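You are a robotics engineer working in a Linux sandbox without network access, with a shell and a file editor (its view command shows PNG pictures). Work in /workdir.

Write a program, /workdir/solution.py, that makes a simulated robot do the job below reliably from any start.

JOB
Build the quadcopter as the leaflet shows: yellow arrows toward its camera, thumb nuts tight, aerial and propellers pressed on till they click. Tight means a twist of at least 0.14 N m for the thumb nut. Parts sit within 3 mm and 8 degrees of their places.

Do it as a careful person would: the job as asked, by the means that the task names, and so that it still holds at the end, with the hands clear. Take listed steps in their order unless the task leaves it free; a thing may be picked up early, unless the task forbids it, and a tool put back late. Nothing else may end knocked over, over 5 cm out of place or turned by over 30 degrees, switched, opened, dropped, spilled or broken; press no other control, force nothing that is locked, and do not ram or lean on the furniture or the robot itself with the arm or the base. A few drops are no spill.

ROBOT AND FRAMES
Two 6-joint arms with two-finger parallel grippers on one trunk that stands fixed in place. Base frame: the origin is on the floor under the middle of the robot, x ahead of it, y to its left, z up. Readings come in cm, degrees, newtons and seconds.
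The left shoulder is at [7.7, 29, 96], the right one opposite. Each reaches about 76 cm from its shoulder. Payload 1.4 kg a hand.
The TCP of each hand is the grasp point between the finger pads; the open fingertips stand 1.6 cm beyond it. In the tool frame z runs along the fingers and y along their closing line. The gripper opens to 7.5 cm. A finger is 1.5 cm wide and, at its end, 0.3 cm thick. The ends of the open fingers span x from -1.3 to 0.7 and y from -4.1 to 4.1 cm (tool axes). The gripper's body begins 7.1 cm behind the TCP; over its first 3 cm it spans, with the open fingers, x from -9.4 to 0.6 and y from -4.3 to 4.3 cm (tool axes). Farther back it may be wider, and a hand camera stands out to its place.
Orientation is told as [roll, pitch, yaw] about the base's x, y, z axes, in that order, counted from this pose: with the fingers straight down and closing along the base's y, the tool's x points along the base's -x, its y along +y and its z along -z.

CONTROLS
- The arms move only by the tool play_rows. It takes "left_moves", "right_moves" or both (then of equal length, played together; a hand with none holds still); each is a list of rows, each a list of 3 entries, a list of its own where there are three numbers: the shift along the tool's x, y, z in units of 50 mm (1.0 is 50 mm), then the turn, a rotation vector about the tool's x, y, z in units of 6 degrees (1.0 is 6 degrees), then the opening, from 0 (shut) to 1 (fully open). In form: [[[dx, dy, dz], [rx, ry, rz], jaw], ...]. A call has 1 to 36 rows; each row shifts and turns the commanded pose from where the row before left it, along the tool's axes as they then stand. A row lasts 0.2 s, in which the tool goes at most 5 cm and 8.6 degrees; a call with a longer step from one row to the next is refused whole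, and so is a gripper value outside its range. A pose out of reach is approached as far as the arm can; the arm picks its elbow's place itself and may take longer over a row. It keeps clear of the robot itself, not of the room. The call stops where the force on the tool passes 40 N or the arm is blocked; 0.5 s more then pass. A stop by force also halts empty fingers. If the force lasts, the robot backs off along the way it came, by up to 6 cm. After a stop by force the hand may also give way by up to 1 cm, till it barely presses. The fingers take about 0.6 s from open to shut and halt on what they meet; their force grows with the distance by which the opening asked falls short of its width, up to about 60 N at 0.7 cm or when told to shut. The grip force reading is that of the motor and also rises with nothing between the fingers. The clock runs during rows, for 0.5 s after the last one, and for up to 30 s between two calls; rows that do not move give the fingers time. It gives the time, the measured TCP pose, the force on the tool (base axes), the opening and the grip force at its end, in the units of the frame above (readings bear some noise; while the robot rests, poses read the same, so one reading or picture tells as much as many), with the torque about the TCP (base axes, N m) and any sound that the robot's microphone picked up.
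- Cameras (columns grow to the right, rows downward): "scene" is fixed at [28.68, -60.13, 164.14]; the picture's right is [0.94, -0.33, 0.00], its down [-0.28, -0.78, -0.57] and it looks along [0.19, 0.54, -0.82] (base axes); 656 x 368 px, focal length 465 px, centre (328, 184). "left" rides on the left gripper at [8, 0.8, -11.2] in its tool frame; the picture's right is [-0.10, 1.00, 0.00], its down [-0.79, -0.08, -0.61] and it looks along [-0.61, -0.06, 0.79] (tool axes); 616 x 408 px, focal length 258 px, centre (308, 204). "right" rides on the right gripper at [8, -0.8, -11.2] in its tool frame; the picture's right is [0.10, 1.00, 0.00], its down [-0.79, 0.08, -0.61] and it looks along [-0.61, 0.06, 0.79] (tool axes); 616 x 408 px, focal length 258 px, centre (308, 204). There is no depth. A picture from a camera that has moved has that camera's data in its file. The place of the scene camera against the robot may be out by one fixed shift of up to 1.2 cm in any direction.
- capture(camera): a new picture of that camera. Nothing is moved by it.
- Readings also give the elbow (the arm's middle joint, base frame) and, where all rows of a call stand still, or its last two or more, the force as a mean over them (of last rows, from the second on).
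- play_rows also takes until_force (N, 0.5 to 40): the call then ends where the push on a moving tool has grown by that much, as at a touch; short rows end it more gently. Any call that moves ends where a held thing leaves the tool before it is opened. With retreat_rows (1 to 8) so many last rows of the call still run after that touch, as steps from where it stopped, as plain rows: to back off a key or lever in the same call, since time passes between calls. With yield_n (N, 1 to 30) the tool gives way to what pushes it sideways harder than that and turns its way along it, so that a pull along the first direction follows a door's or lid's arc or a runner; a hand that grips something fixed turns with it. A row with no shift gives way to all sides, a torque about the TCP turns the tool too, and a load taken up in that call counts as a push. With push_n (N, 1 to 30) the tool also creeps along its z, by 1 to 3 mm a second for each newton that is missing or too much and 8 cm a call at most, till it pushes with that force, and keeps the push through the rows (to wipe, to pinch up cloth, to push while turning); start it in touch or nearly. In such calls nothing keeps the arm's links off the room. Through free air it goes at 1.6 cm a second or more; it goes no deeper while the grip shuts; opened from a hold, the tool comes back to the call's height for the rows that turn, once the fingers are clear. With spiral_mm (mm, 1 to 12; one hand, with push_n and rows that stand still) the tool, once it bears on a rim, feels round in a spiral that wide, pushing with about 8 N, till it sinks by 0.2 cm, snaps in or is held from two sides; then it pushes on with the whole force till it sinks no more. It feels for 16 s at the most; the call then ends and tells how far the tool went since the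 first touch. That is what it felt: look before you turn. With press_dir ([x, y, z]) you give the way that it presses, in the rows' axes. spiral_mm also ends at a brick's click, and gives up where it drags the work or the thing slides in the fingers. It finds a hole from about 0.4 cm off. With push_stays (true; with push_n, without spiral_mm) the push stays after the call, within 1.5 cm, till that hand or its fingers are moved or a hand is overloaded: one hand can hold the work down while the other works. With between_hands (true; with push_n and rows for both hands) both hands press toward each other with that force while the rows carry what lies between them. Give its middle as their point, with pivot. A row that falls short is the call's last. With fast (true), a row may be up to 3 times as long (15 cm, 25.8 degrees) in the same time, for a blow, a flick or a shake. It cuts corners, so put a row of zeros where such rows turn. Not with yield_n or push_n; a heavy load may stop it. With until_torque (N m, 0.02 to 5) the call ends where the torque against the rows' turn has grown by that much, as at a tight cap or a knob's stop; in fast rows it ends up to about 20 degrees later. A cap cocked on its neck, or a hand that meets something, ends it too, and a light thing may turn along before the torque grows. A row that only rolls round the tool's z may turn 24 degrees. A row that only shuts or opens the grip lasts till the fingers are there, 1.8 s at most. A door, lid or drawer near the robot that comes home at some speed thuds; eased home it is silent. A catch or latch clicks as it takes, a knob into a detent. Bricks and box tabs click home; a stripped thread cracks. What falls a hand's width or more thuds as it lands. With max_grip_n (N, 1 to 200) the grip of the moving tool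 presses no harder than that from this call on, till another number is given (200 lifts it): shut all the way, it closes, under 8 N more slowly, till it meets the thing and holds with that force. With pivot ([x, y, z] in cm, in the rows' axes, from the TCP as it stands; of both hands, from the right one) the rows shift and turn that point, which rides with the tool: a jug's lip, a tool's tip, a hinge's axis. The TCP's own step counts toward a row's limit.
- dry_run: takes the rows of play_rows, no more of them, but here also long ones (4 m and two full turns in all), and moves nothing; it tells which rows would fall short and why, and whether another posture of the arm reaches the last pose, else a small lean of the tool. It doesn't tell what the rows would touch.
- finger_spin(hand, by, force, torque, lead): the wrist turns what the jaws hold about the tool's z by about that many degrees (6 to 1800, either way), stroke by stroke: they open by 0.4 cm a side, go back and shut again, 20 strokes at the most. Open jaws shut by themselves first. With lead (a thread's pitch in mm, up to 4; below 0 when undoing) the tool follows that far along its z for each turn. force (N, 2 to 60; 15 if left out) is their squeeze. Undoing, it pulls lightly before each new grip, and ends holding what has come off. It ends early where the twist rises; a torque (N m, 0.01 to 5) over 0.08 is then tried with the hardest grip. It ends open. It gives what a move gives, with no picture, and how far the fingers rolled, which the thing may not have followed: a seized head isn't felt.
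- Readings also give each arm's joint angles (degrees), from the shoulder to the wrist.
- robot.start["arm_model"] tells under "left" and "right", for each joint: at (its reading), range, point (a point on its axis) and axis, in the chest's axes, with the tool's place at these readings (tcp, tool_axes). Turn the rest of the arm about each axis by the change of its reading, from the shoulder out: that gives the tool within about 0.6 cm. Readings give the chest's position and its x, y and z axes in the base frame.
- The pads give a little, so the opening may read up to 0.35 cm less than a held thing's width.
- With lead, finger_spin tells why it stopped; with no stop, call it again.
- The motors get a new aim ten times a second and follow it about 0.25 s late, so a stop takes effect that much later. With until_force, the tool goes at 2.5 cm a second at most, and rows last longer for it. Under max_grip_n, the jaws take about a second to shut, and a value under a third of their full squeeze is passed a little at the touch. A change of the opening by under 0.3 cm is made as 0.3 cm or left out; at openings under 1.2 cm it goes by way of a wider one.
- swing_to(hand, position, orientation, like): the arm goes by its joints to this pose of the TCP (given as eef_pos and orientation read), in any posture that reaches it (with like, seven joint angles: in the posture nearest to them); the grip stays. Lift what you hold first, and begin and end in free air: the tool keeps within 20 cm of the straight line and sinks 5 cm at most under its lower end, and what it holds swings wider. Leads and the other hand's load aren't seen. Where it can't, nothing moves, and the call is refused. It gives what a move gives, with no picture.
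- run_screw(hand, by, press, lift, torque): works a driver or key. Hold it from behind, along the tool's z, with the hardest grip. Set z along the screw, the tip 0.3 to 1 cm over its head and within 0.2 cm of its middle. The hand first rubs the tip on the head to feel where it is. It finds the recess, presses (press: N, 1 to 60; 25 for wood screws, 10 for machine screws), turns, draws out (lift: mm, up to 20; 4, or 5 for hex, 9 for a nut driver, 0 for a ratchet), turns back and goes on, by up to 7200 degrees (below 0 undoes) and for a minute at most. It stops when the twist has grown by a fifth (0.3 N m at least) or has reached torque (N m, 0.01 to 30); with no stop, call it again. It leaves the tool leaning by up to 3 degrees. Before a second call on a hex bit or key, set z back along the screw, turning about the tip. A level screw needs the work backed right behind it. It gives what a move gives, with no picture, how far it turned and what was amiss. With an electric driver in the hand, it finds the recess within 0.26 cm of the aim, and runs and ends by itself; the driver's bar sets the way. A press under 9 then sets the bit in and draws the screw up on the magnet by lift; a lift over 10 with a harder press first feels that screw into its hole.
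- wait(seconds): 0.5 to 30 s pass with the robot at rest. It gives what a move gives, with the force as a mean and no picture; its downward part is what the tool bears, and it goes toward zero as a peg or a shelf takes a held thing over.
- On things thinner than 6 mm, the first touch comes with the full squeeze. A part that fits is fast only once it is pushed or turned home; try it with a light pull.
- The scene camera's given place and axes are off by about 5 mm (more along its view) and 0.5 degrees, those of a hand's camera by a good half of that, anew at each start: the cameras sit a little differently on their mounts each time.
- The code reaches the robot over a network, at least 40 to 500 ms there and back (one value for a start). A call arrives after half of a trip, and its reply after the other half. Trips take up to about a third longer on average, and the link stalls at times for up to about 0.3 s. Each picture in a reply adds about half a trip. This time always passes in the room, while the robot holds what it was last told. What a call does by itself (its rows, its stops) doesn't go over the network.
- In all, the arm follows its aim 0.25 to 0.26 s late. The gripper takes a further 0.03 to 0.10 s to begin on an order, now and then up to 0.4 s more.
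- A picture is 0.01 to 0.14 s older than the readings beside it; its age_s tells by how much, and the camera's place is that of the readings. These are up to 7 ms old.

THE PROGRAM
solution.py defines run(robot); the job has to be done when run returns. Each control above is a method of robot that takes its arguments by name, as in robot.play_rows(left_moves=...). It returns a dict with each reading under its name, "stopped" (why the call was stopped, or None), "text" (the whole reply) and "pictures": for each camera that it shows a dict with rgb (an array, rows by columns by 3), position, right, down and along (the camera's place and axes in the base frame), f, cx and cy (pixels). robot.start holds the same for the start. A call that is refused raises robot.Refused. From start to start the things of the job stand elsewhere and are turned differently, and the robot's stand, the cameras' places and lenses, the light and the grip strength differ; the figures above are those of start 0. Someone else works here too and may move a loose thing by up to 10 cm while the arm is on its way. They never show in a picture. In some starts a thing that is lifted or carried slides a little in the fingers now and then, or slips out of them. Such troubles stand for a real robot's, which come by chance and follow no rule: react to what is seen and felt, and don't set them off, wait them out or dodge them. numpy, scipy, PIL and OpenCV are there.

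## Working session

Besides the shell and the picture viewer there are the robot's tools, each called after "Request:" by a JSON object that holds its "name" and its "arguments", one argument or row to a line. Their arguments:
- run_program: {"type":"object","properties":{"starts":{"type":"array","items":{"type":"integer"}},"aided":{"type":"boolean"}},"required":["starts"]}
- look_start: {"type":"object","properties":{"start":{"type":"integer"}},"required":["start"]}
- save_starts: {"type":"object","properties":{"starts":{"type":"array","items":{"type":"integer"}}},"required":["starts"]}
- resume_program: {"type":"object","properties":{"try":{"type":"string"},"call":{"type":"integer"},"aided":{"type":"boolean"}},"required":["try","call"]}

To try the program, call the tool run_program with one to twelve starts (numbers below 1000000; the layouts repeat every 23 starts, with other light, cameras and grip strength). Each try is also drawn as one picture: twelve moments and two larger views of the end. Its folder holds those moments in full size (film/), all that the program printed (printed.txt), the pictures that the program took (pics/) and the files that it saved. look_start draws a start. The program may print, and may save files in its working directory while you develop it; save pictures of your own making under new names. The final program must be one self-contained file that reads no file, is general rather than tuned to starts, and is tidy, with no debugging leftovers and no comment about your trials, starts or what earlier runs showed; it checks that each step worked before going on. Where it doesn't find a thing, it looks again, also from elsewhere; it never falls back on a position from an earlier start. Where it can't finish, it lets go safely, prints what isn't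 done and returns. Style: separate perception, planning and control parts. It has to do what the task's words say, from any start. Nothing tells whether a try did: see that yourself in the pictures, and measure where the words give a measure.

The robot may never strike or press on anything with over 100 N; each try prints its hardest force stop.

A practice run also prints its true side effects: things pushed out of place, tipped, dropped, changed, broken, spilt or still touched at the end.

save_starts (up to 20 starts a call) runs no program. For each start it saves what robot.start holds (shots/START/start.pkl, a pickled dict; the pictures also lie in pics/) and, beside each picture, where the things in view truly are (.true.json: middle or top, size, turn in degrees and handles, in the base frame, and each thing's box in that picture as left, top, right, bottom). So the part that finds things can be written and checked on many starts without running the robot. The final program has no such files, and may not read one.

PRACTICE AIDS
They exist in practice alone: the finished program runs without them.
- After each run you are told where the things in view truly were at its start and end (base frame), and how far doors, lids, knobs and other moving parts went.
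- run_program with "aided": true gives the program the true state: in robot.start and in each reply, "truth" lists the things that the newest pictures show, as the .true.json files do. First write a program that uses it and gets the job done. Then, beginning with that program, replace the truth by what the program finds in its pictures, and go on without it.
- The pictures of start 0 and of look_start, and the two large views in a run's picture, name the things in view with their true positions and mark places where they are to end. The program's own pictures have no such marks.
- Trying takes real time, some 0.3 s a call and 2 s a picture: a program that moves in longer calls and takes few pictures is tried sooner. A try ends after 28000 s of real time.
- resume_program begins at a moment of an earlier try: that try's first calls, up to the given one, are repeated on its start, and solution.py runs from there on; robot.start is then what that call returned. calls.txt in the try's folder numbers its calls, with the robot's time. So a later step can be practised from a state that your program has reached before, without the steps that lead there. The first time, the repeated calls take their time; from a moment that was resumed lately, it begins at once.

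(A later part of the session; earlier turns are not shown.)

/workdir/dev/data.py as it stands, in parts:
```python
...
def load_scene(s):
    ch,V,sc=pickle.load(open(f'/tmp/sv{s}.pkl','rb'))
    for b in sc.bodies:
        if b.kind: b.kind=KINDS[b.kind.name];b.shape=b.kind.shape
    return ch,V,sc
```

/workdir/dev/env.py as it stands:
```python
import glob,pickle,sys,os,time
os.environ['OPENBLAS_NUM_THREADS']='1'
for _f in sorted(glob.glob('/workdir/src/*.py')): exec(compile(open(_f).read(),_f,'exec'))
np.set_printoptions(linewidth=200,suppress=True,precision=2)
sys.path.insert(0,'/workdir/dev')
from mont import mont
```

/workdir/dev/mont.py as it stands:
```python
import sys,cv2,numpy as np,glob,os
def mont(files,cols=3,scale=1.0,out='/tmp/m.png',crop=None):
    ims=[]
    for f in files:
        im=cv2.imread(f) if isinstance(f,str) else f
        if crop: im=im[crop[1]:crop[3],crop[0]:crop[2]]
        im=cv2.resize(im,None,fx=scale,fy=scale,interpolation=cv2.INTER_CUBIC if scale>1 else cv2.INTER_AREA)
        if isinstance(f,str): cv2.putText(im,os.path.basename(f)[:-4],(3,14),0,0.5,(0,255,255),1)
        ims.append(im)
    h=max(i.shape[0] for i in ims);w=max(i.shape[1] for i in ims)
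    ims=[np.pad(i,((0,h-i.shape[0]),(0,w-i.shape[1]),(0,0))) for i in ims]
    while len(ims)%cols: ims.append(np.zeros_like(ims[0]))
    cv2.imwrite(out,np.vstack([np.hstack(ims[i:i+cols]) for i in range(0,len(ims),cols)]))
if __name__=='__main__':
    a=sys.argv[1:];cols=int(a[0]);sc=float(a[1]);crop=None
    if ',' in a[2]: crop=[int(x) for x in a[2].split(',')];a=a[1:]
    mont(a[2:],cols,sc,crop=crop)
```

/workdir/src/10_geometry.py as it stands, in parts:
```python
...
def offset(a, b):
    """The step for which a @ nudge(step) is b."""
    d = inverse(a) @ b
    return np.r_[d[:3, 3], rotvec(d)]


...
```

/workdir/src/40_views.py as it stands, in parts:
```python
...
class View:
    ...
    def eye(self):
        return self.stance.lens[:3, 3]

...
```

View /tmp/m.png

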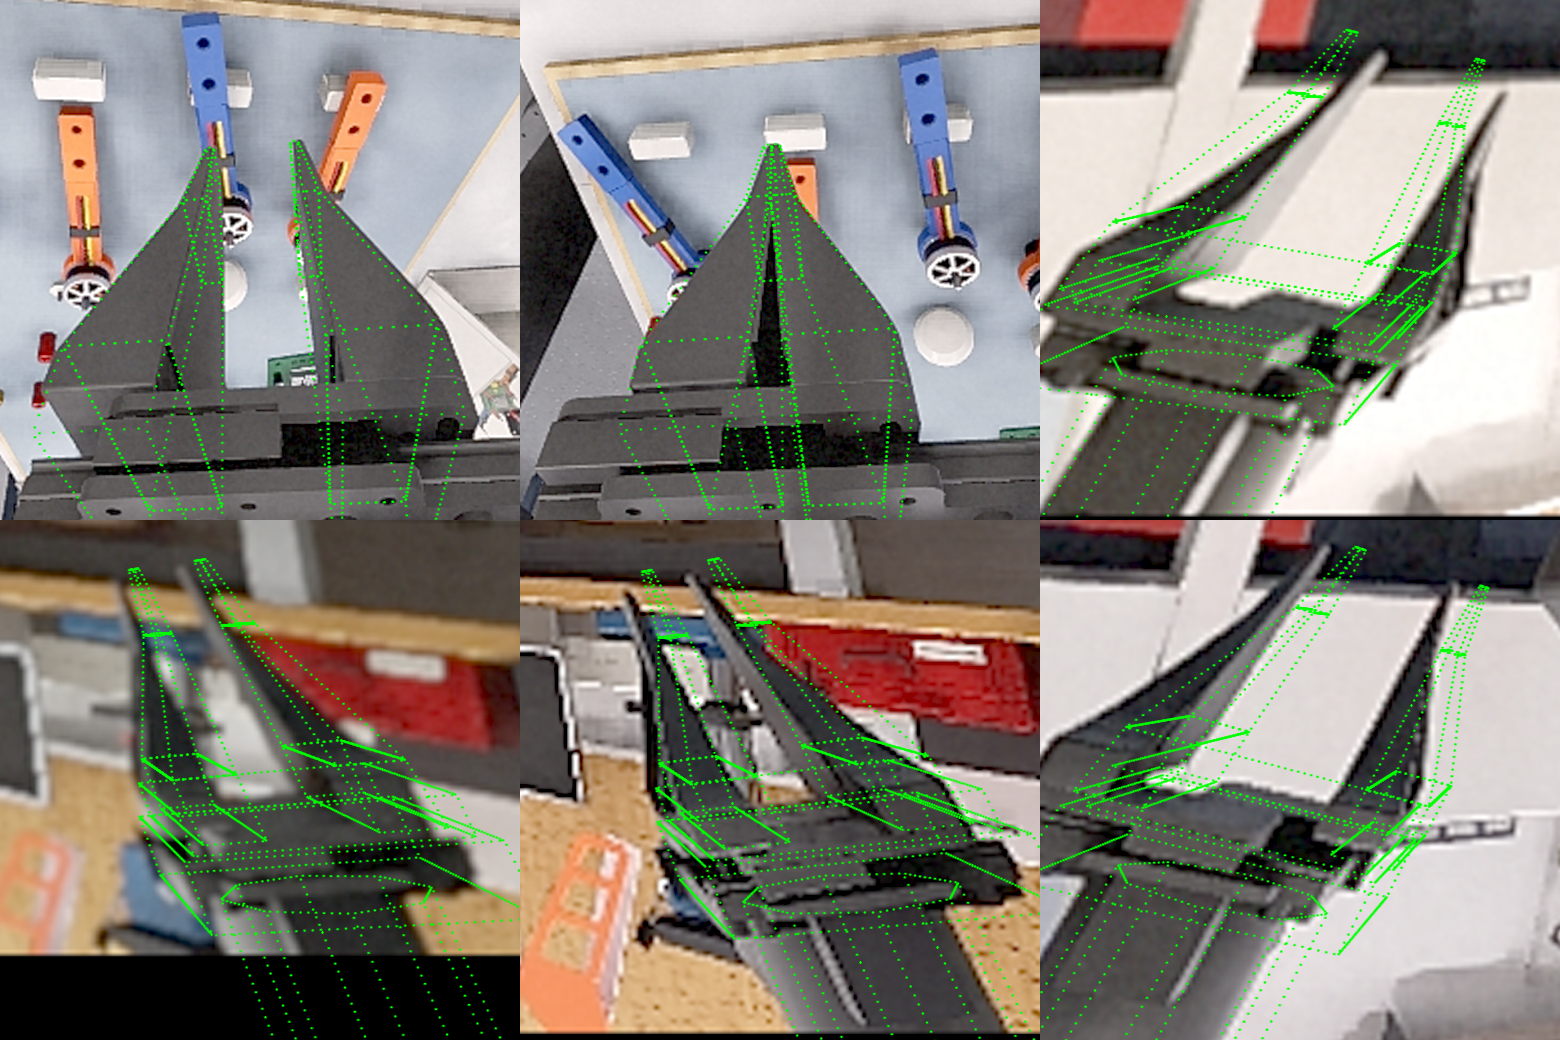

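```bash
cd /workdir && cat /tmp/a0.txt; cat > /tmp/g2.py <<'EOF'
exec(open('/workdir/dev/env.py').read());exec(open('/workdir/dev/data.py').read())
for s in (0,8):
    ch,V,sc=load_scene(s)
    for k in range(12):
        L,R=V[2*k],V[2*k+1]
        print(s,k,offset(R.stances['left'].read,L.stance.read)*[1,1,1,57,57,57],offset(L.stances['right'].read,R.stance.read)*[1,1,1,57,57,57],offset(np.eye(4),L.stance.fix)*[1,1,1,57,57,57])
    for c in ch.values(): print(np.degrees(c.calibration[:10]),c.calibration[10:]*np.tile([1,1,1,57,57,57],2))
EOF
python3 /tmp/g2.py
```

```text
0 0 [ 0.06  0.   -0.01  0.05  0.01  0.09] [ 0.06 -0.02  0.03 -0.05  0.04 -0.04] [-0.04  0.05  0.   -0.    0.09  0.06]
0 1 [ 0.03 -0.02 -0.02  0.01  0.06  0.07] [ 0.02  0.12  0.02 -0.06 -0.06 -0.12] [-0.03  0.   -0.01  0.09 -0.03  0.07]
0 2 [ 0.05 -0.03 -0.02  0.02 -0.01  0.09] [ 0.01 -0.01  0.03  0.   -0.03 -0.03] [ 0.13  0.02 -0.01  0.03 -0.13 -0.12]
0 3 [ 0.05 -0.02  0.01 -0.06  0.01  0.02] [ 0.08 -0.02  0.06 -0.04 -0.01 -0.01] [ 0.02 -0.1   0.05  0.03  0.01  0.07]
0 4 [-0.01 -0.04 -0.03 -0.08 -0.02  0.01] [ 0.03 -0.    0.01 -0.06 -0.07 -0.01] [ 0.02 -0.04 -0.02  0.02  0.02 -0.12]
0 5 [-0.02 -0.   -0.02 -0.    0.01  0.  ] [ 0.02 -0.    0.   -0.02 -0.1   0.02] [-0.02  0.01 -0.02  0.04  0.03 -0.15]
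0 6 [-0.01 -0.02 -0.01  0.01  0.    0.03] [ 0.02 -0.    0.03 -0.01 -0.03 -0.03] [ 0.11  0.08 -0.02 -0.07  0.03 -0.11]
0 7 [ 0.02  0.01  0.02 -0.04  0.11  0.06] [ 0.04  0.07  0.15 -0.2  -0.05 -0.02] [-0.09  0.05 -0.01 -0.05 -0.09 -0.1 ]
0 8 [ 0.05  0.01 -0.01  0.01  0.03  0.05] [ 0.01 -0.03  0.01 -0.01 -0.05 -0.06] [ 0.01 -0.03  0.02 -0.    0.05  0.09]
0 9 [ 0.09 -0.04 -0.04  0.05 -0.02 -0.  ] [ 0.06 -0.01  0.04 -0.01 -0.01 -0.01] [-0.1  -0.    0.   -0.04 -0.03  0.15]
0 10 [ 0.05 -0.03 -0.01  0.05  0.04  0.02] [ 0.01 -0.04  0.03  0.06  0.02 -0.02] [ 0.01  0.03 -0.01  0.01  0.01  0.09]
0 11 [ 0.09 -0.03 -0.03 -0.02 -0.03  0.04] [ 0.06  0.03  0.06  0.01  0.02 -0.  ] [ 0.01 -0.03  0.01  0.05 -0.02  0.08]
[-0.29  0.93  0.28  3.49 -0.74 -1.    0.01  0.    0.06  0.05] [ 0.16 -0.14 -0.13 -0.09 -0.14 -0.15  0.16  0.14 -0.09  0.23 -1.28  0.29]
[ 0.21  0.39 -0.06  1.22  0.03  2.77  0.    0.    0.04  0.04] [-0.15  0.22  0.39  0.09 -0.17 -0.   -0.38 -0.15 -0.02 -0.12 -0.53  0.21]
8 0 [-0.05 -0.05 -0.03 -0.08 -0.04 -0.07] [ 0.01 -0.03 -0.04  0.01 -0.04  0.11] [ 0.14  0.07  0.02 -0.01  0.06 -0.13]
8 1 [-0.05 -0.06 -0.01 -0.09  0.    0.04] [ 0.   -0.01 -0.01  0.01 -0.02  0.05] [-0.07  0.02 -0.01  0.01 -0.01  0.09]
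8 2 [-0.04 -0.06  0.01 -0.06 -0.02  0.01] [ 0.03  0.03 -0.03 -0.01  0.01  0.08] [ 0.07 -0.05 -0.03  0.03 -0.02 -0.12]
8 3 [-0.02 -0.02 -0.02 -0.08 -0.05 -0.06] [-0.05  0.03 -0.04 -0.03  0.06  0.08] [ 0.02 -0.1   0.09 -0.02 -0.04  0.13]
8 4 [-0.02 -0.01 -0.02 -0.04  0.    0.02] [-0.02  0.02  0.01 -0.06  0.03  0.08] [-0.04  0.01  0.05  0.07  0.1  -0.07]
8 5 [-0.02  0.05  0.04 -0.14  0.1  -0.01] [-0.06  0.04 -0.02 -0.07  0.03  0.02] [-0.05  0.01 -0.02  0.11 -0.01  0.  ]
8 6 [-0.   -0.    0.02 -0.03  0.   -0.05] [ 0.01  0.08 -0.02 -0.03  0.02  0.06] [ 0.02  0.01 -0.01 -0.13  0.03 -0.06]
8 7 [ 0.04 -0.04 -0.01 -0.07  0.    0.03] [-0.08  0.04  0.01 -0.06  0.06  0.01] [-0.08  0.01 -0.   -0.11 -0.11 -0.12]
8 8 [-0.01 -0.03 -0.02 -0.01 -0.02  0.01] [-0.05  0.02 -0.01 -0.11  0.04  0.  ] [ 0.08 -0.05 -0.02 -0.09  0.08  0.06]
8 9 [-0.05 -0.04 -0.02 -0.15  0.03 -0.03] [ 0.03  0.03 -0.03 -0.04 -0.    0.06] [-0.11  0.01 -0.05  0.06 -0.01  0.14]
8 10 [-0.06 -0.04 -0.01 -0.12 -0.02  0.01] [ 0.04 -0.08 -0.02 -0.04 -0.03  0.06] [-0.06  0.03 -0.03  0.06 -0.01  0.1 ]
8 11 [-0.05 -0.06 -0.01 -0.06 -0.01 -0.04] [ 0.05  0.   -0.03 -0.03 -0.02  0.08] [ 0.09  0.02  0.01  0.09 -0.11 -0.02]
[-0.09  1.09  0.22 -1.5   0.83  2.07  0.    0.    0.05  0.05] [-0.06  0.    0.01 -0.1  -0.13 -0.14  0.22 -0.02  0.22 -0.02 -1.03  0.09]
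[ 0.39 -0.34 -0.63 -2.6   1.3  -1.27  0.01  0.    0.04  0.04] [ 0.13  0.07  0.21  0.06 -0.08 -0.16 -0.41  0.02 -0.12 -0.02 -0.36  0.38]
```

```bash
cd /workdir; ls -la . src dev 2>/dev/null; wc -l src/*.py; cat /tmp/a0.txt | tail -80; cat build.sh
```

```text
.:
total 88
drwxr-xr-x  8 agent agent  4096 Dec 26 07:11 .
drwxr-xr-x 22 root  root   4096 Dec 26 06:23 ..
-rwxr-xr-x  1 agent agent   105 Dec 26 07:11 build.sh
drwxr-xr-x  2 agent agent  4096 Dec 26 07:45 dev
drwxr-xr-x  2 agent agent  4096 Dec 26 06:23 pics
drwxr-xr-x 37 agent agent  4096 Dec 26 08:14 runs
drwxr-xr-x 25 agent agent  4096 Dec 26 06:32 shots
-rw-r--r--  1 agent agent 46095 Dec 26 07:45 solution.py
drwxr-xr-x  2 agent agent  4096 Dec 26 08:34 src
drwxr-xr-x  3 agent agent  4096 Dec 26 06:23 start0

dev:
total 72
drwxr-xr-x 2 agent agent  4096 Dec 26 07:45 .
drwxr-xr-x 8 agent agent  4096 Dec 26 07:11 ..
-rw-r--r-- 1 agent agent   127 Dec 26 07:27 all.py
-rw-r--r-- 1 agent agent  6506 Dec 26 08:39 data.py
-rw-r--r-- 1 agent agent   278 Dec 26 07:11 env.py
-rw-r--r-- 1 agent agent  1451 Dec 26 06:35 kin.py
-rw-r--r-- 1 agent agent   943 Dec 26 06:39 mont.py
-rw-r--r-- 1 agent agent  3229 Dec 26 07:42 params.pkl
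-rw-r--r-- 1 agent agent   805 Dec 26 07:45 rec.py
-rw-r--r-- 1 agent agent  4487 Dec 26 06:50 sfm.py
-rw-r--r-- 1 agent agent 12043 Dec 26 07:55 shapes.py
-rw-r--r-- 1 agent agent  4025 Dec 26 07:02 x1.py
-rw-r--r-- 1 agent agent   665 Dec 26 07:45 x_survey.py
-rw-r--r-- 1 agent agent  2404 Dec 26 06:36 xlib.py

src:
total 92
drwxr-xr-x 2 agent agent  4096 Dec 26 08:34 .
drwxr-xr-x 8 agent agent  4096 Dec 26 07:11 ..
-rw-r--r-- 1 agent agent  8755 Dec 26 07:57 10_geometry.py
-rw-r--r-- 1 agent agent  9875 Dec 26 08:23 20_parts.py
-rw-r--r-- 1 agent agent  6808 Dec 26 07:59 30_kinematics.py
-rw-r--r-- 1 agent agent 10057 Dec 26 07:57 40_views.py
-rw-r--r-- 1 agent agent  9178 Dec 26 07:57 45_fit.py
-rw-r--r-- 1 agent agent 15912 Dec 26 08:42 50_find.py
-rw-r--r-- 1 agent agent  2179 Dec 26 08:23 55_scene.py
-rw-r--r-- 1 agent agent  1932 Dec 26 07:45 60_plan.py
-rw-r--r-- 1 agent agent  2662 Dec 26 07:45 70_control.py
  214 src/10_geometry.py
  181 src/20_parts.py
  145 src/30_kinematics.py
  195 src/40_views.py
  167 src/45_fit.py
  278 src/50_find.py
   45 src/55_scene.py
   37 src/60_plan.py
   60 src/70_control.py
 1322 total
10 21.8s [-0.95  0.03] powe 34/0 | oran 28/0 | blue 39/0 | cont 22/2 | gree 42/0 | thum 33/0 | spac 16/0 E0.4 | aeri 23/7 | whit 30/18
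17 18.8s [-0.96  0.04] powe 41/0 | oran 31/0 | blue 46/0 | cont 30/0 | gree 55/0 | thum 34/0 | spac 19/15 E0.7 | aeri 34/0 | whit 38/5
20 19.8s [-0.98  0.05] powe 40/0 | oran 29/0 | blue 48/0 | cont 26/3 | gree 47/0 | thum 34/0 | spac 35/0 | aeri 27/6 | whit 44/0
#!/bin/bash
# usage: build.sh [extra files]  -> solution.py
cd /workdir; cat src/*.py "$@" > solution.py
```

```bash
cd /workdir; cat src/10_geometry.py src/20_parts.py
```

```text
"""Builds the quadcopter of the leaflet with two arms and their hand cameras.

Lengths are in cm and angles in radians unless a name says otherwise. A pose is a 4 x 4 matrix in
the robot's base frame.
"""
import functools
import itertools
import math

import cv2
import numpy as np
from scipy import ndimage
from scipy.spatial import ConvexHull
from scipy.spatial.transform import Rotation

# ======================================================================================== geometry

X, Y, Z = np.eye(3)
rad = np.radians
norm = np.linalg.norm


def unit(v):
    return v / np.maximum(norm(v, axis=-1, keepdims=True), 1e-9)


def wrap(angle):
    return (angle + np.pi) % (2 * np.pi) - np.pi


def skew(v):
    s = np.zeros(np.shape(v)[:-1] + (3, 3))
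    s[..., 0, 1], s[..., 0, 2], s[..., 1, 2] = -v[..., 2], v[..., 1], -v[..., 0]
    return s - np.swapaxes(s, -1, -2)


def pose(rotation=np.eye(3), position=(0, 0, 0)):
    rotation, position = np.asarray(rotation, float), np.asarray(position, float)
    t = np.zeros(np.broadcast_shapes(rotation.shape[:-2], position.shape[:-1]) + (4, 4))
    t[..., :3, :3], t[..., :3, 3], t[..., 3, 3] = rotation, position, 1
    return t


def shift(x=0.0, y=0.0, z=0.0):
    return pose(position=np.stack(np.broadcast_arrays(x, y, z), -1))


def turn(axis, angle, about=(0, 0, 0)):
    """The pose that turns about the unit vector axis through the point about."""
    k, a = skew(np.asarray(axis, float)), np.asarray(angle, float)[..., None, None]
    r = np.eye(3) + np.sin(a) * k + (1 - np.cos(a)) * (k @ k)
    about = np.asarray(about, float)
    return pose(r, about - (r @ about[..., None])[..., 0])


def inverse(t):
    r = np.swapaxes(t[..., :3, :3], -1, -2)
    return pose(r, -(r @ t[..., :3, 3:])[..., 0])


def apply(t, points):
    points = np.asarray(points, float)
    if points.ndim == 1:
        return t[..., :3, :3] @ points + t[..., :3, 3]
    return points @ np.swapaxes(t[..., :3, :3], -1, -2) + t[..., None, :3, 3]


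def rotvec(r):
    return Rotation.from_matrix(r[..., :3, :3]).as_rotvec()


def nudge(step):
    """The pose of a shift step[:3] and a rotation vector step[3:]."""
    return pose(Rotation.from_rotvec(step[3:]).as_matrix(), step[:3])


def offset(a, b):
    """The step for which a @ nudge(step) is b."""
    d = inverse(a) @ b
    return np.r_[d[:3, 3], rotvec(d)]


def adjoint(t):
    """Maps a small step in the axes of pose t to the same motion in the base frame."""
    r = t[:3, :3]
    return np.block([[r, skew(t[:3, 3]) @ r], [np.zeros((3, 3)), r]])


def moved(t, by):
    return pose(position=by) @ t


def heading(v):
    return np.arctan2(v[..., 1], v[..., 0])


def angle_between(a, b):
    return np.arccos(np.clip(np.sum(unit(a) * unit(b), -1), -1, 1))


def blend(a, b, count):
    """Poses at equal steps after a, up to b."""
    share = np.arange(1, count + 1)[:, None] / count
    spin = Rotation.from_rotvec(share * rotvec(a[:3, :3].T @ b[:3, :3])).as_matrix()
    return pose(a[:3, :3] @ spin, a[:3, 3] + share * (b[:3, 3] - a[:3, 3]))


class Solid:
    """A convex solid of one material; top names another material for its upper face."""

    def __init__(self, corners, material, top=None):
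        self.corners, self.material, self.top = np.asarray(corners, float), material, top

    def placed(self, t):
        return Solid(apply(t, self.corners), self.material, self.top)


def box(xs, ys, zs, material, top=None):
    return Solid(list(itertools.product(xs, ys, zs)), material, top)


def lathe(profile, material, top=None, at=(0, 0), sides=20):
    """A round solid about an upright axis, from (radius, height) pairs."""
    a = np.arange(sides) * 2 * np.pi / sides
    grow = 2 / (1 + math.cos(math.pi / sides))
    rings = [np.c_[at[0] + r * grow * np.cos(a), at[1] + r * grow * np.sin(a), np.full(sides, z)]
             for r, z in profile]
    return Solid(np.vstack(rings), material, top)


def rod(radius, zs, material, top=None, at=(0, 0), sides=20):
    return lathe([(radius, z) for z in zs], material, top, at, sides)


def prism(outline, zs, material):
    return Solid([(x, y, z) for x, y in outline for z in zs], material)


class Shape:
    """A rigid union of convex solids, with points along its edges and on its faces."""

    def __init__(self, solids, spacing=0.22):
        self.solids, self.spacing = solids, spacing
        planes, materials, self.starts, edges, skin = [], [], [], [], []
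        for solid in solids:
            first = len(planes)
            self.starts.append(first)
            hull = ConvexHull(solid.corners)
            same = np.abs(hull.equations[:, None] - hull.equations).max(-1) < 1e-4
            kept, face = np.unique(same.argmax(1), return_inverse=True)
            planes += list(hull.equations[kept])
            materials += [MATERIALS.index(solid.top if solid.top and plane[2] > 0.95 else solid.material)
                          for plane in hull.equations[kept]]
            edges += self._edge_points(hull, face + first)
            skin += self._face_points(hull, face + first)
        planes, edges, skin = np.array(planes), np.vstack(edges), np.vstack(skin)
        self.normals, self.levels, self.materials = planes[:, :3], -planes[:, 3], np.array(materials)
        self.corners = np.vstack([solid.corners for solid in solids])
        self.low, self.high = self.corners.min(0), self.corners.max(0)
        self.middle = (self.low + self.high) / 2
        self.radius = norm(self.corners - self.middle, axis=1).max()
        edges = edges[self.depth(edges[:, :3]) < 0.02]
        self.edge_points, self.edge_tangents = edges[:, :3], edges[:, 3:6]
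        self.edge_faces, self.edge_lengths = edges[:, 6:8].astype(int), edges[:, 8]
        a, b = self.edge_faces.T
        self.edge_creases = (np.sum(self.normals[a] * self.normals[b], 1) < 0.65) | (self.materials[a] != self.materials[b])
        faces = skin[:, 3].astype(int)
        bare = self.depth(skin[:, :3] + 0.02 * self.normals[faces]) < 0
        self.skin_points, self.skin_faces = skin[bare, :3], faces[bare]
        cloud = np.vstack([self.corners, self.edge_points, self.skin_points])
        self.cloud = cloud[np.unique(np.round(cloud / 0.3), axis=0, return_index=True)[1]]

    def _edge_points(self, hull, face):
        out = []
        for i, (corners, neighbours) in enumerate(zip(hull.simplices, hull.neighbors)):
            for k, j in enumerate(neighbours):
                if face[i] < face[j]:
                    a, b = hull.points[np.delete(corners, k)]
                    length = norm(b - a)
                    n = max(1, round(length / self.spacing))
                    along = a + (np.arange(n)[:, None] + 0.5) / n * (b - a)
                    out.append(np.c_[along, np.tile([*(b - a) / length, face[i], face[j], length / n], (n, 1))])
        return out

    def _face_points(self, hull, face):
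        a, b, c = np.swapaxes(hull.points[hull.simplices], 0, 1)
        area = np.cumsum(norm(np.cross(b - a, c - a), axis=1) / 2)
        k = np.arange(max(4, int(area[-1] / (1.3 * self.spacing) ** 2))) + 0.5
        i = np.searchsorted(area, k / len(k) * area[-1])
        s, t = np.sqrt(k * 0.7548777 % 1)[:, None], (k * 0.5698403 % 1)[:, None]
        return [np.c_[a[i] * (1 - s) + s * (b[i] * (1 - t) + c[i] * t), face[i]]]

    def depth(self, points):
        """How far points lie inside the shape; outside, at most their distance, negated."""
        outside = np.maximum.reduceat(points @ self.normals.T - self.levels, self.starts, axis=-1)
        return -outside.min(-1)

    def cast(self, origin, directions):
        """The range and the face at which rays from origin meet the shape (inf, -1 if they miss)."""
        ranges, faces = np.full(len(directions), np.inf), np.full(len(directions), -1)
        origins = np.broadcast_to(origin, directions.shape)
        ends = (np.stack([self.low, self.high])[:, None] - origins) / (directions + 1e-12)
        near = np.flatnonzero(ends.min(0).max(1) <= ends.max(0).min(1))
        if len(near):
            rate = directions[near].astype(np.float32) @ self.normals.T.astype(np.float32) + 1e-12
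            room = self.levels - (origin if np.ndim(origin) == 1 else origin[near]) @ self.normals.T
            reach = room.astype(np.float32) / rate
            entries = np.where(rate < 0, reach, -np.inf)
            enter = np.maximum.reduceat(entries, self.starts, axis=1)
            leave = np.minimum.reduceat(np.where(rate > 0, reach, np.inf), self.starts, axis=1)
            first = np.where((enter <= leave) & (enter > 0), enter, np.inf).min(1)
            ranges[near] = first
            faces[near] = np.where(np.isfinite(first), (entries == first[:, None]).argmax(1), -1)
        return ranges, faces


# =========================================================================================== parts

# Each material's colour relative to the mat's: hue and its spread, range of saturation, range of lightness.
COLOURS = {"mat": (0, 0, (0, 0), (0.55, 1.25)), "white": (27, 10, (0.09, 0.16), (0.55, 1.8)),
           "dark": (5, 20, (0.04, 0.11), (0, 0.7)), "red": (0, 5, (0.6, 2), (0.08, 0.85)),
           "orange": (20, 5, (0.7, 1.6), (0.2, 1.25)), "yellow": (52, 9, (0.4, 1.2), (0.2, 1.5)),
           "green": (143, 12, (0.25, 0.9), (0.08, 0.8)), "blue": (223, 8, (0.4, 1.2), (0.12, 1.1)),
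           "wood": (33, 4, (0.28, 0.48), (0.6, 1.4))}
MATERIALS = [*COLOURS, "mixed"]
MAT, WHITE, DARK, YELLOW, WOOD, MIXED = map(MATERIALS.index, ("mat", "white", "dark", "yellow", "wood", "mixed"))
MAT_TOP, TABLE_TOP = 75.0, 74.4
CORNERS = [(1, 1), (1, -1), (-1, -1), (-1, 1)]

PLATE_TOP, POST_PITCH, POST_TOP = 1.6, 3.0, 4.6
ARM_THICK, BOARD_THICK, SPACER_TALL, NUT_TALL = 0.95, 0.24, 2.1, 1.1
MOTOR_OUT, BELL_TOP, SHAFT_TOP = 8.82, 2.36, 3.22
SOCKET_BACK, SOCKET_TOP, AERIAL_PIN = 1.2, 2.8, 1.1


def hole(height, at=(0, 0), material="dark"):
    """The mouth of a bore, as a spot on the face that it opens in."""
    return rod(0.3, (height - 0.01, height + 0.01), material, at=at, sides=10)


def board_solids(material):
    outline = [(a * x, b * y) for a, b in CORNERS for x, y in ((4.11, 3.82), (3.82, 4.11))]
    holes = [hole(BOARD_THICK, (a * POST_PITCH, b * POST_PITCH), "mixed") for a, b in CORNERS]
    return [prism(outline, (0, BOARD_THICK), material)] + holes


def arrow(tail, tip, half_width, height):
    return prism([(tail, -half_width), (tail, half_width), (tip, 0)], (height - 0.01, height + 0.01), "yellow")


def mat_solids():
    """The mat on its wooden board. Origin: the middle of its top."""
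    return [box((-19, 19), (-44, 44), (-0.6, -0.05), "wood"), box((-18.47, 18.47), (-43.48, 43.48), (-0.05, 0), "mat")]


def tray_holders():
    """The holders that are fixed on the mat, as shapes and their places on it."""
    pin = Shape([rod(0.72, (0, 0.5), "white", sides=12), rod(0.2, (0.5, 1.4), "mixed", sides=6)])
    rest = Shape([box((-1.5, 1.5), (-0.6, 0.6), (0, PLATE_TOP), "white")])
    rail = Shape([box((-3.5, 3.5), (-0.4, 0.4), (0, 0.8), "white")])
    cup = Shape([rod(1.3, (0, 1.5), "white", sides=16), hole(1.5)])
    holders = [(cup, shift(10, 21.5))]
    for k in range(4):
        holders += [(rest, shift(7.5 - 7 * k, 40)), (pin, shift(2 - 5.5 * k, 21.5))]
        holders += [(pin, shift(1.5 - 5.5 * k, y)) for y in (-23.5, -36)]
    return holders + [(rail, shift(11.5, y + side)) for y in (-23.5, -36) for side in (-1.8, 1.8)]


def base_solids():
    """Origin: the middle of the plate's top; x points to the camera."""
    solids = [box((-4.1, 4.1), (-4.1, 4.1), (-0.2, 0), "dark"), box((-3.9, 4.5), (-2.27, 2.27), (-1.6, -0.2), "mixed"),
              box((4.48, 6.31), (-0.95, 0.95), (0.15, 1.97), "yellow"),
              rod(0.6, (6.31, 7.16), "dark", sides=12).placed(shift(z=1.15) @ turn(Y, np.pi / 2))]
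    for a, b in CORNERS:
        post = (a * POST_PITCH, b * POST_PITCH)
        solids += [rod(0.24, (0, 3.2), "dark", at=post, sides=8),
                   lathe([(0.24, 3.2), (0.24, POST_TOP - 0.1), (0.17, POST_TOP)], "mixed", at=post, sides=8),
                   lathe([(0.19, 0), (0.19, 0.65), (0.1, 0.9)], "mixed", at=(a * 1.55, b * 1.55), sides=8)]
    return solids


def arm_solids(colour):
    """Origin: the lower mouth of the hole for the post; x points to the motor."""
    motor = (MOTOR_OUT, 0)
    return [box((-2.92, 1.12), (-0.81, 0.81), (0, ARM_THICK), colour), box((1.12, MOTOR_OUT), (-0.78, 0.78), (0, 0.85), colour),
            box((2.2, 7.5), (-0.34, 0.34), (0.85, 1.1), "mixed"), box((4.43, 5.21), (-0.81, 0.81), (-0.05, 1.13), "dark"),
            rod(1.59, (0, 0.78), colour, at=motor), rod(1.36, (0.78, BELL_TOP), "mixed", at=motor),
            rod(0.27, (BELL_TOP, SHAFT_TOP), "mixed", at=motor, sides=8),
            lathe([(0.7, -1.6), (0.85, 0)], "dark", at=motor, sides=12),
            hole(ARM_THICK, material="mixed"), hole(ARM_THICK, (-2.06, 0), "mixed")]


def power_board_solids():
    """Origin: the middle of the underside; x points along the arrow."""
    capacitors = [rod(0.45, (BOARD_THICK, 1.66), "dark", "white", at=(-3.07, y), sides=12) for y in (-0.7, 0.7)]
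    heat_sink = box((-1.68, 1.68), (-1.61, 1.61), (BOARD_THICK, 1.43), "mixed")
    return board_solids("green") + capacitors + [heat_sink, arrow(2.65, 3.92, 0.78, BOARD_THICK)]


def deck_solids():
    """Origin: the middle of the underside; x points along the arrow."""
    block = Solid([(a * (2.5 - inset), b * (1.5 - inset), z) for a, b in CORNERS
                   for inset, z in ((0, BOARD_THICK), (0, 1.48), (0.2, 1.68))], "dark")
    socket = rod(0.76, (1.68, SOCKET_TOP), "mixed", "white", at=(-SOCKET_BACK, 0), sides=16)
    return board_solids("dark") + [block, socket, hole(SOCKET_TOP, (-SOCKET_BACK, 0)), arrow(0.78, 2.29, 1.07, 1.68)]


def ring_solids(radius, height, material):
    """Origin: the middle of the underside."""
    return [rod(radius, (0, height), material), hole(0), hole(height)]


def aerial_solids():
    """Origin: the tip of the pin; z points to the head."""
    return [lathe([(0.15, 0), (0.27, 0.2), (0.27, AERIAL_PIN)], "mixed", sides=8), rod(0.62, (AERIAL_PIN, 1.8), "dark", sides=12),
            rod(0.3, (1.8, 5.29), "dark", sides=8), lathe([(1.9, 5.29), (1.9, 6.37), (1.52, 6.78)], "white")]


def propeller_solids(colour, pitch):
    """Origin: the mouth of the bore; x runs along the blades."""
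    a = np.arange(14) * 2 * np.pi / 14
    rim = np.c_[3.2 * np.cos(a), 0.85 * np.sin(a), 0 * a]
    blade = Solid(np.vstack([rim, [(1.6 * u, 0, 0.11 * v) for u, v in CORNERS]]), colour)
    blade = blade.placed(shift(3.13, 0, 0.54) @ turn(X, pitch))
    hub = lathe([(0.785, 0), (0.785, 1.25), (0.65, 1.75), (0.4, 2.0)], colour, sides=12)
    return [hub, hole(0), blade, blade.placed(turn(Z, np.pi))]


def finger_solids(side):
    """In the tool's axes, with the jaws shut. Each section is (z, least x, inner y, outer y)."""
    sections = [(1.55, -0.55, 0, 0.22), (-0.9, -2.4, 0, 0.6), (-5.2, -6.6, 0.35, 2.33), (-6.9, -8, 0.45, 2.3)]
    rings = [[(x, side * y, z) for x in (least, 0.6) for y in (inner, outer)] for z, least, inner, outer in sections]
    return [Solid(a + b, "dark") for a, b in zip(rings, rings[1:])]


FINGERS = [Shape(finger_solids(side)) for side in (1, -1)]
PALM = Shape([box((-9.4, 0.6), (-4.3, 4.3), (-9, -7.1), "dark"), box((-8.5, 0.6), (-3.9, 3.9), (-7.1, -6), "dark"),
              rod(3, (-15, -9), "dark", at=(-4.4, 0), sides=8)])


def settled(shape, down, weight_at):
    """The pose in which a shape comes to lie on the mat when it is put there with this side down."""
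    planes, down = ConvexHull(shape.corners).equations, np.asarray(down, float)
    for _ in range(8):
        down = planes[np.argmax(planes[:, :3] @ down / -(planes[:, :3] @ weight_at + planes[:, 3])), :3]
    lean = pose(Rotation.align_vectors([-Z], [down])[0].as_matrix())
    middle = apply(lean, shape.middle)
    return moved(lean, [-middle[0], -middle[1], MAT_TOP - apply(lean, shape.corners)[:, 2].min()])


class Kind:
    """One sort of part: its shape, its telling colour, and the ways in which it may lie.

    Its symmetries are the turns that leave it as it is; round parts may also spin about their z.
    """

    def __init__(self, name, solids, colour, count, downs, weight_at=None, symmetries=(), is_round=False):
        self.name, self.shape, self.colour, self.count = name, Shape(solids), MATERIALS.index(colour), count
        self.weight_at = self.shape.middle if weight_at is None else np.array(weight_at, float)
        self.rests = [settled(self.shape, down, self.weight_at) for down in downs]
        self.symmetries, self.is_round = np.array([np.eye(4), *symmetries]), is_round

    def gap(self, a, b):
        """How far apart the middles of two poses are, and the least turn between them in degrees."""
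        twins = a @ self.symmetries
        turns = angle_between(twins[:, :3, 2], b[:3, 2]) if self.is_round else norm(rotvec(inverse(twins) @ b), axis=1)
        return norm(apply(a, self.shape.middle) - apply(b, self.shape.middle)), np.degrees(turns.min())

    def alike(self, a, b, distance, degrees):
        if norm(a[:3, 3] - b[:3, 3]) > distance + 2 * self.shape.radius:
            return False
        apart, turned = self.gap(a, b)
        return apart < distance and turned < degrees


def ring_kind(name, radius, height, colour):
    flip = turn(X, np.pi, (0, 0, height / 2))
    return Kind(name, ring_solids(radius, height, colour), colour, 4, [-Z, X], symmetries=[flip], is_round=True)


MAT_SHAPE, HOLDERS = Shape(mat_solids(), spacing=1.0), tray_holders()
BASE = Kind("base plate", base_solids(), "dark", 1, [-Z])
ORANGE_ARM, BLUE_ARM = (Kind(colour + " motor arm", arm_solids(colour), colour, 2, [-Z, Y, -Y, Z], (6.3, 0, 0.8))
                        for colour in ("orange", "blue"))
POWER_BOARD = Kind("power board", power_board_solids(), "green", 1, [-Z, Z], (0, 0, 0.4))
DECK = Kind("controller deck", deck_solids(), "dark", 1, [-Z, Z], (0, 0, 0.5))
SPACER = ring_kind("spacer", 0.635, SPACER_TALL, "red")
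NUT = ring_kind("thumb nut", 1.05, NUT_TALL, "yellow")
AERIAL = Kind("aerial", aerial_solids(), "dark", 1, [X, Z], (0, 0, 4.8), is_round=True)
GREEN_PROPELLER, WHITE_PROPELLER = (
    Kind(colour + " propeller", propeller_solids(colour, pitch), colour, 2, [-Z, Y], (0, 0, 0.7), [turn(Z, np.pi)])
    for colour, pitch in (("green", -0.31), ("white", 0.31)))
LOOSE_KINDS = [POWER_BOARD, ORANGE_ARM, BLUE_ARM, DECK, GREEN_PROPELLER, NUT, SPACER, AERIAL, WHITE_PROPELLER]
for _kind in (ORANGE_ARM, BLUE_ARM):
    _kind.rests.append(shift(-ORANGE_ARM.shape.middle[0], 0, MAT_TOP + PLATE_TOP))
```

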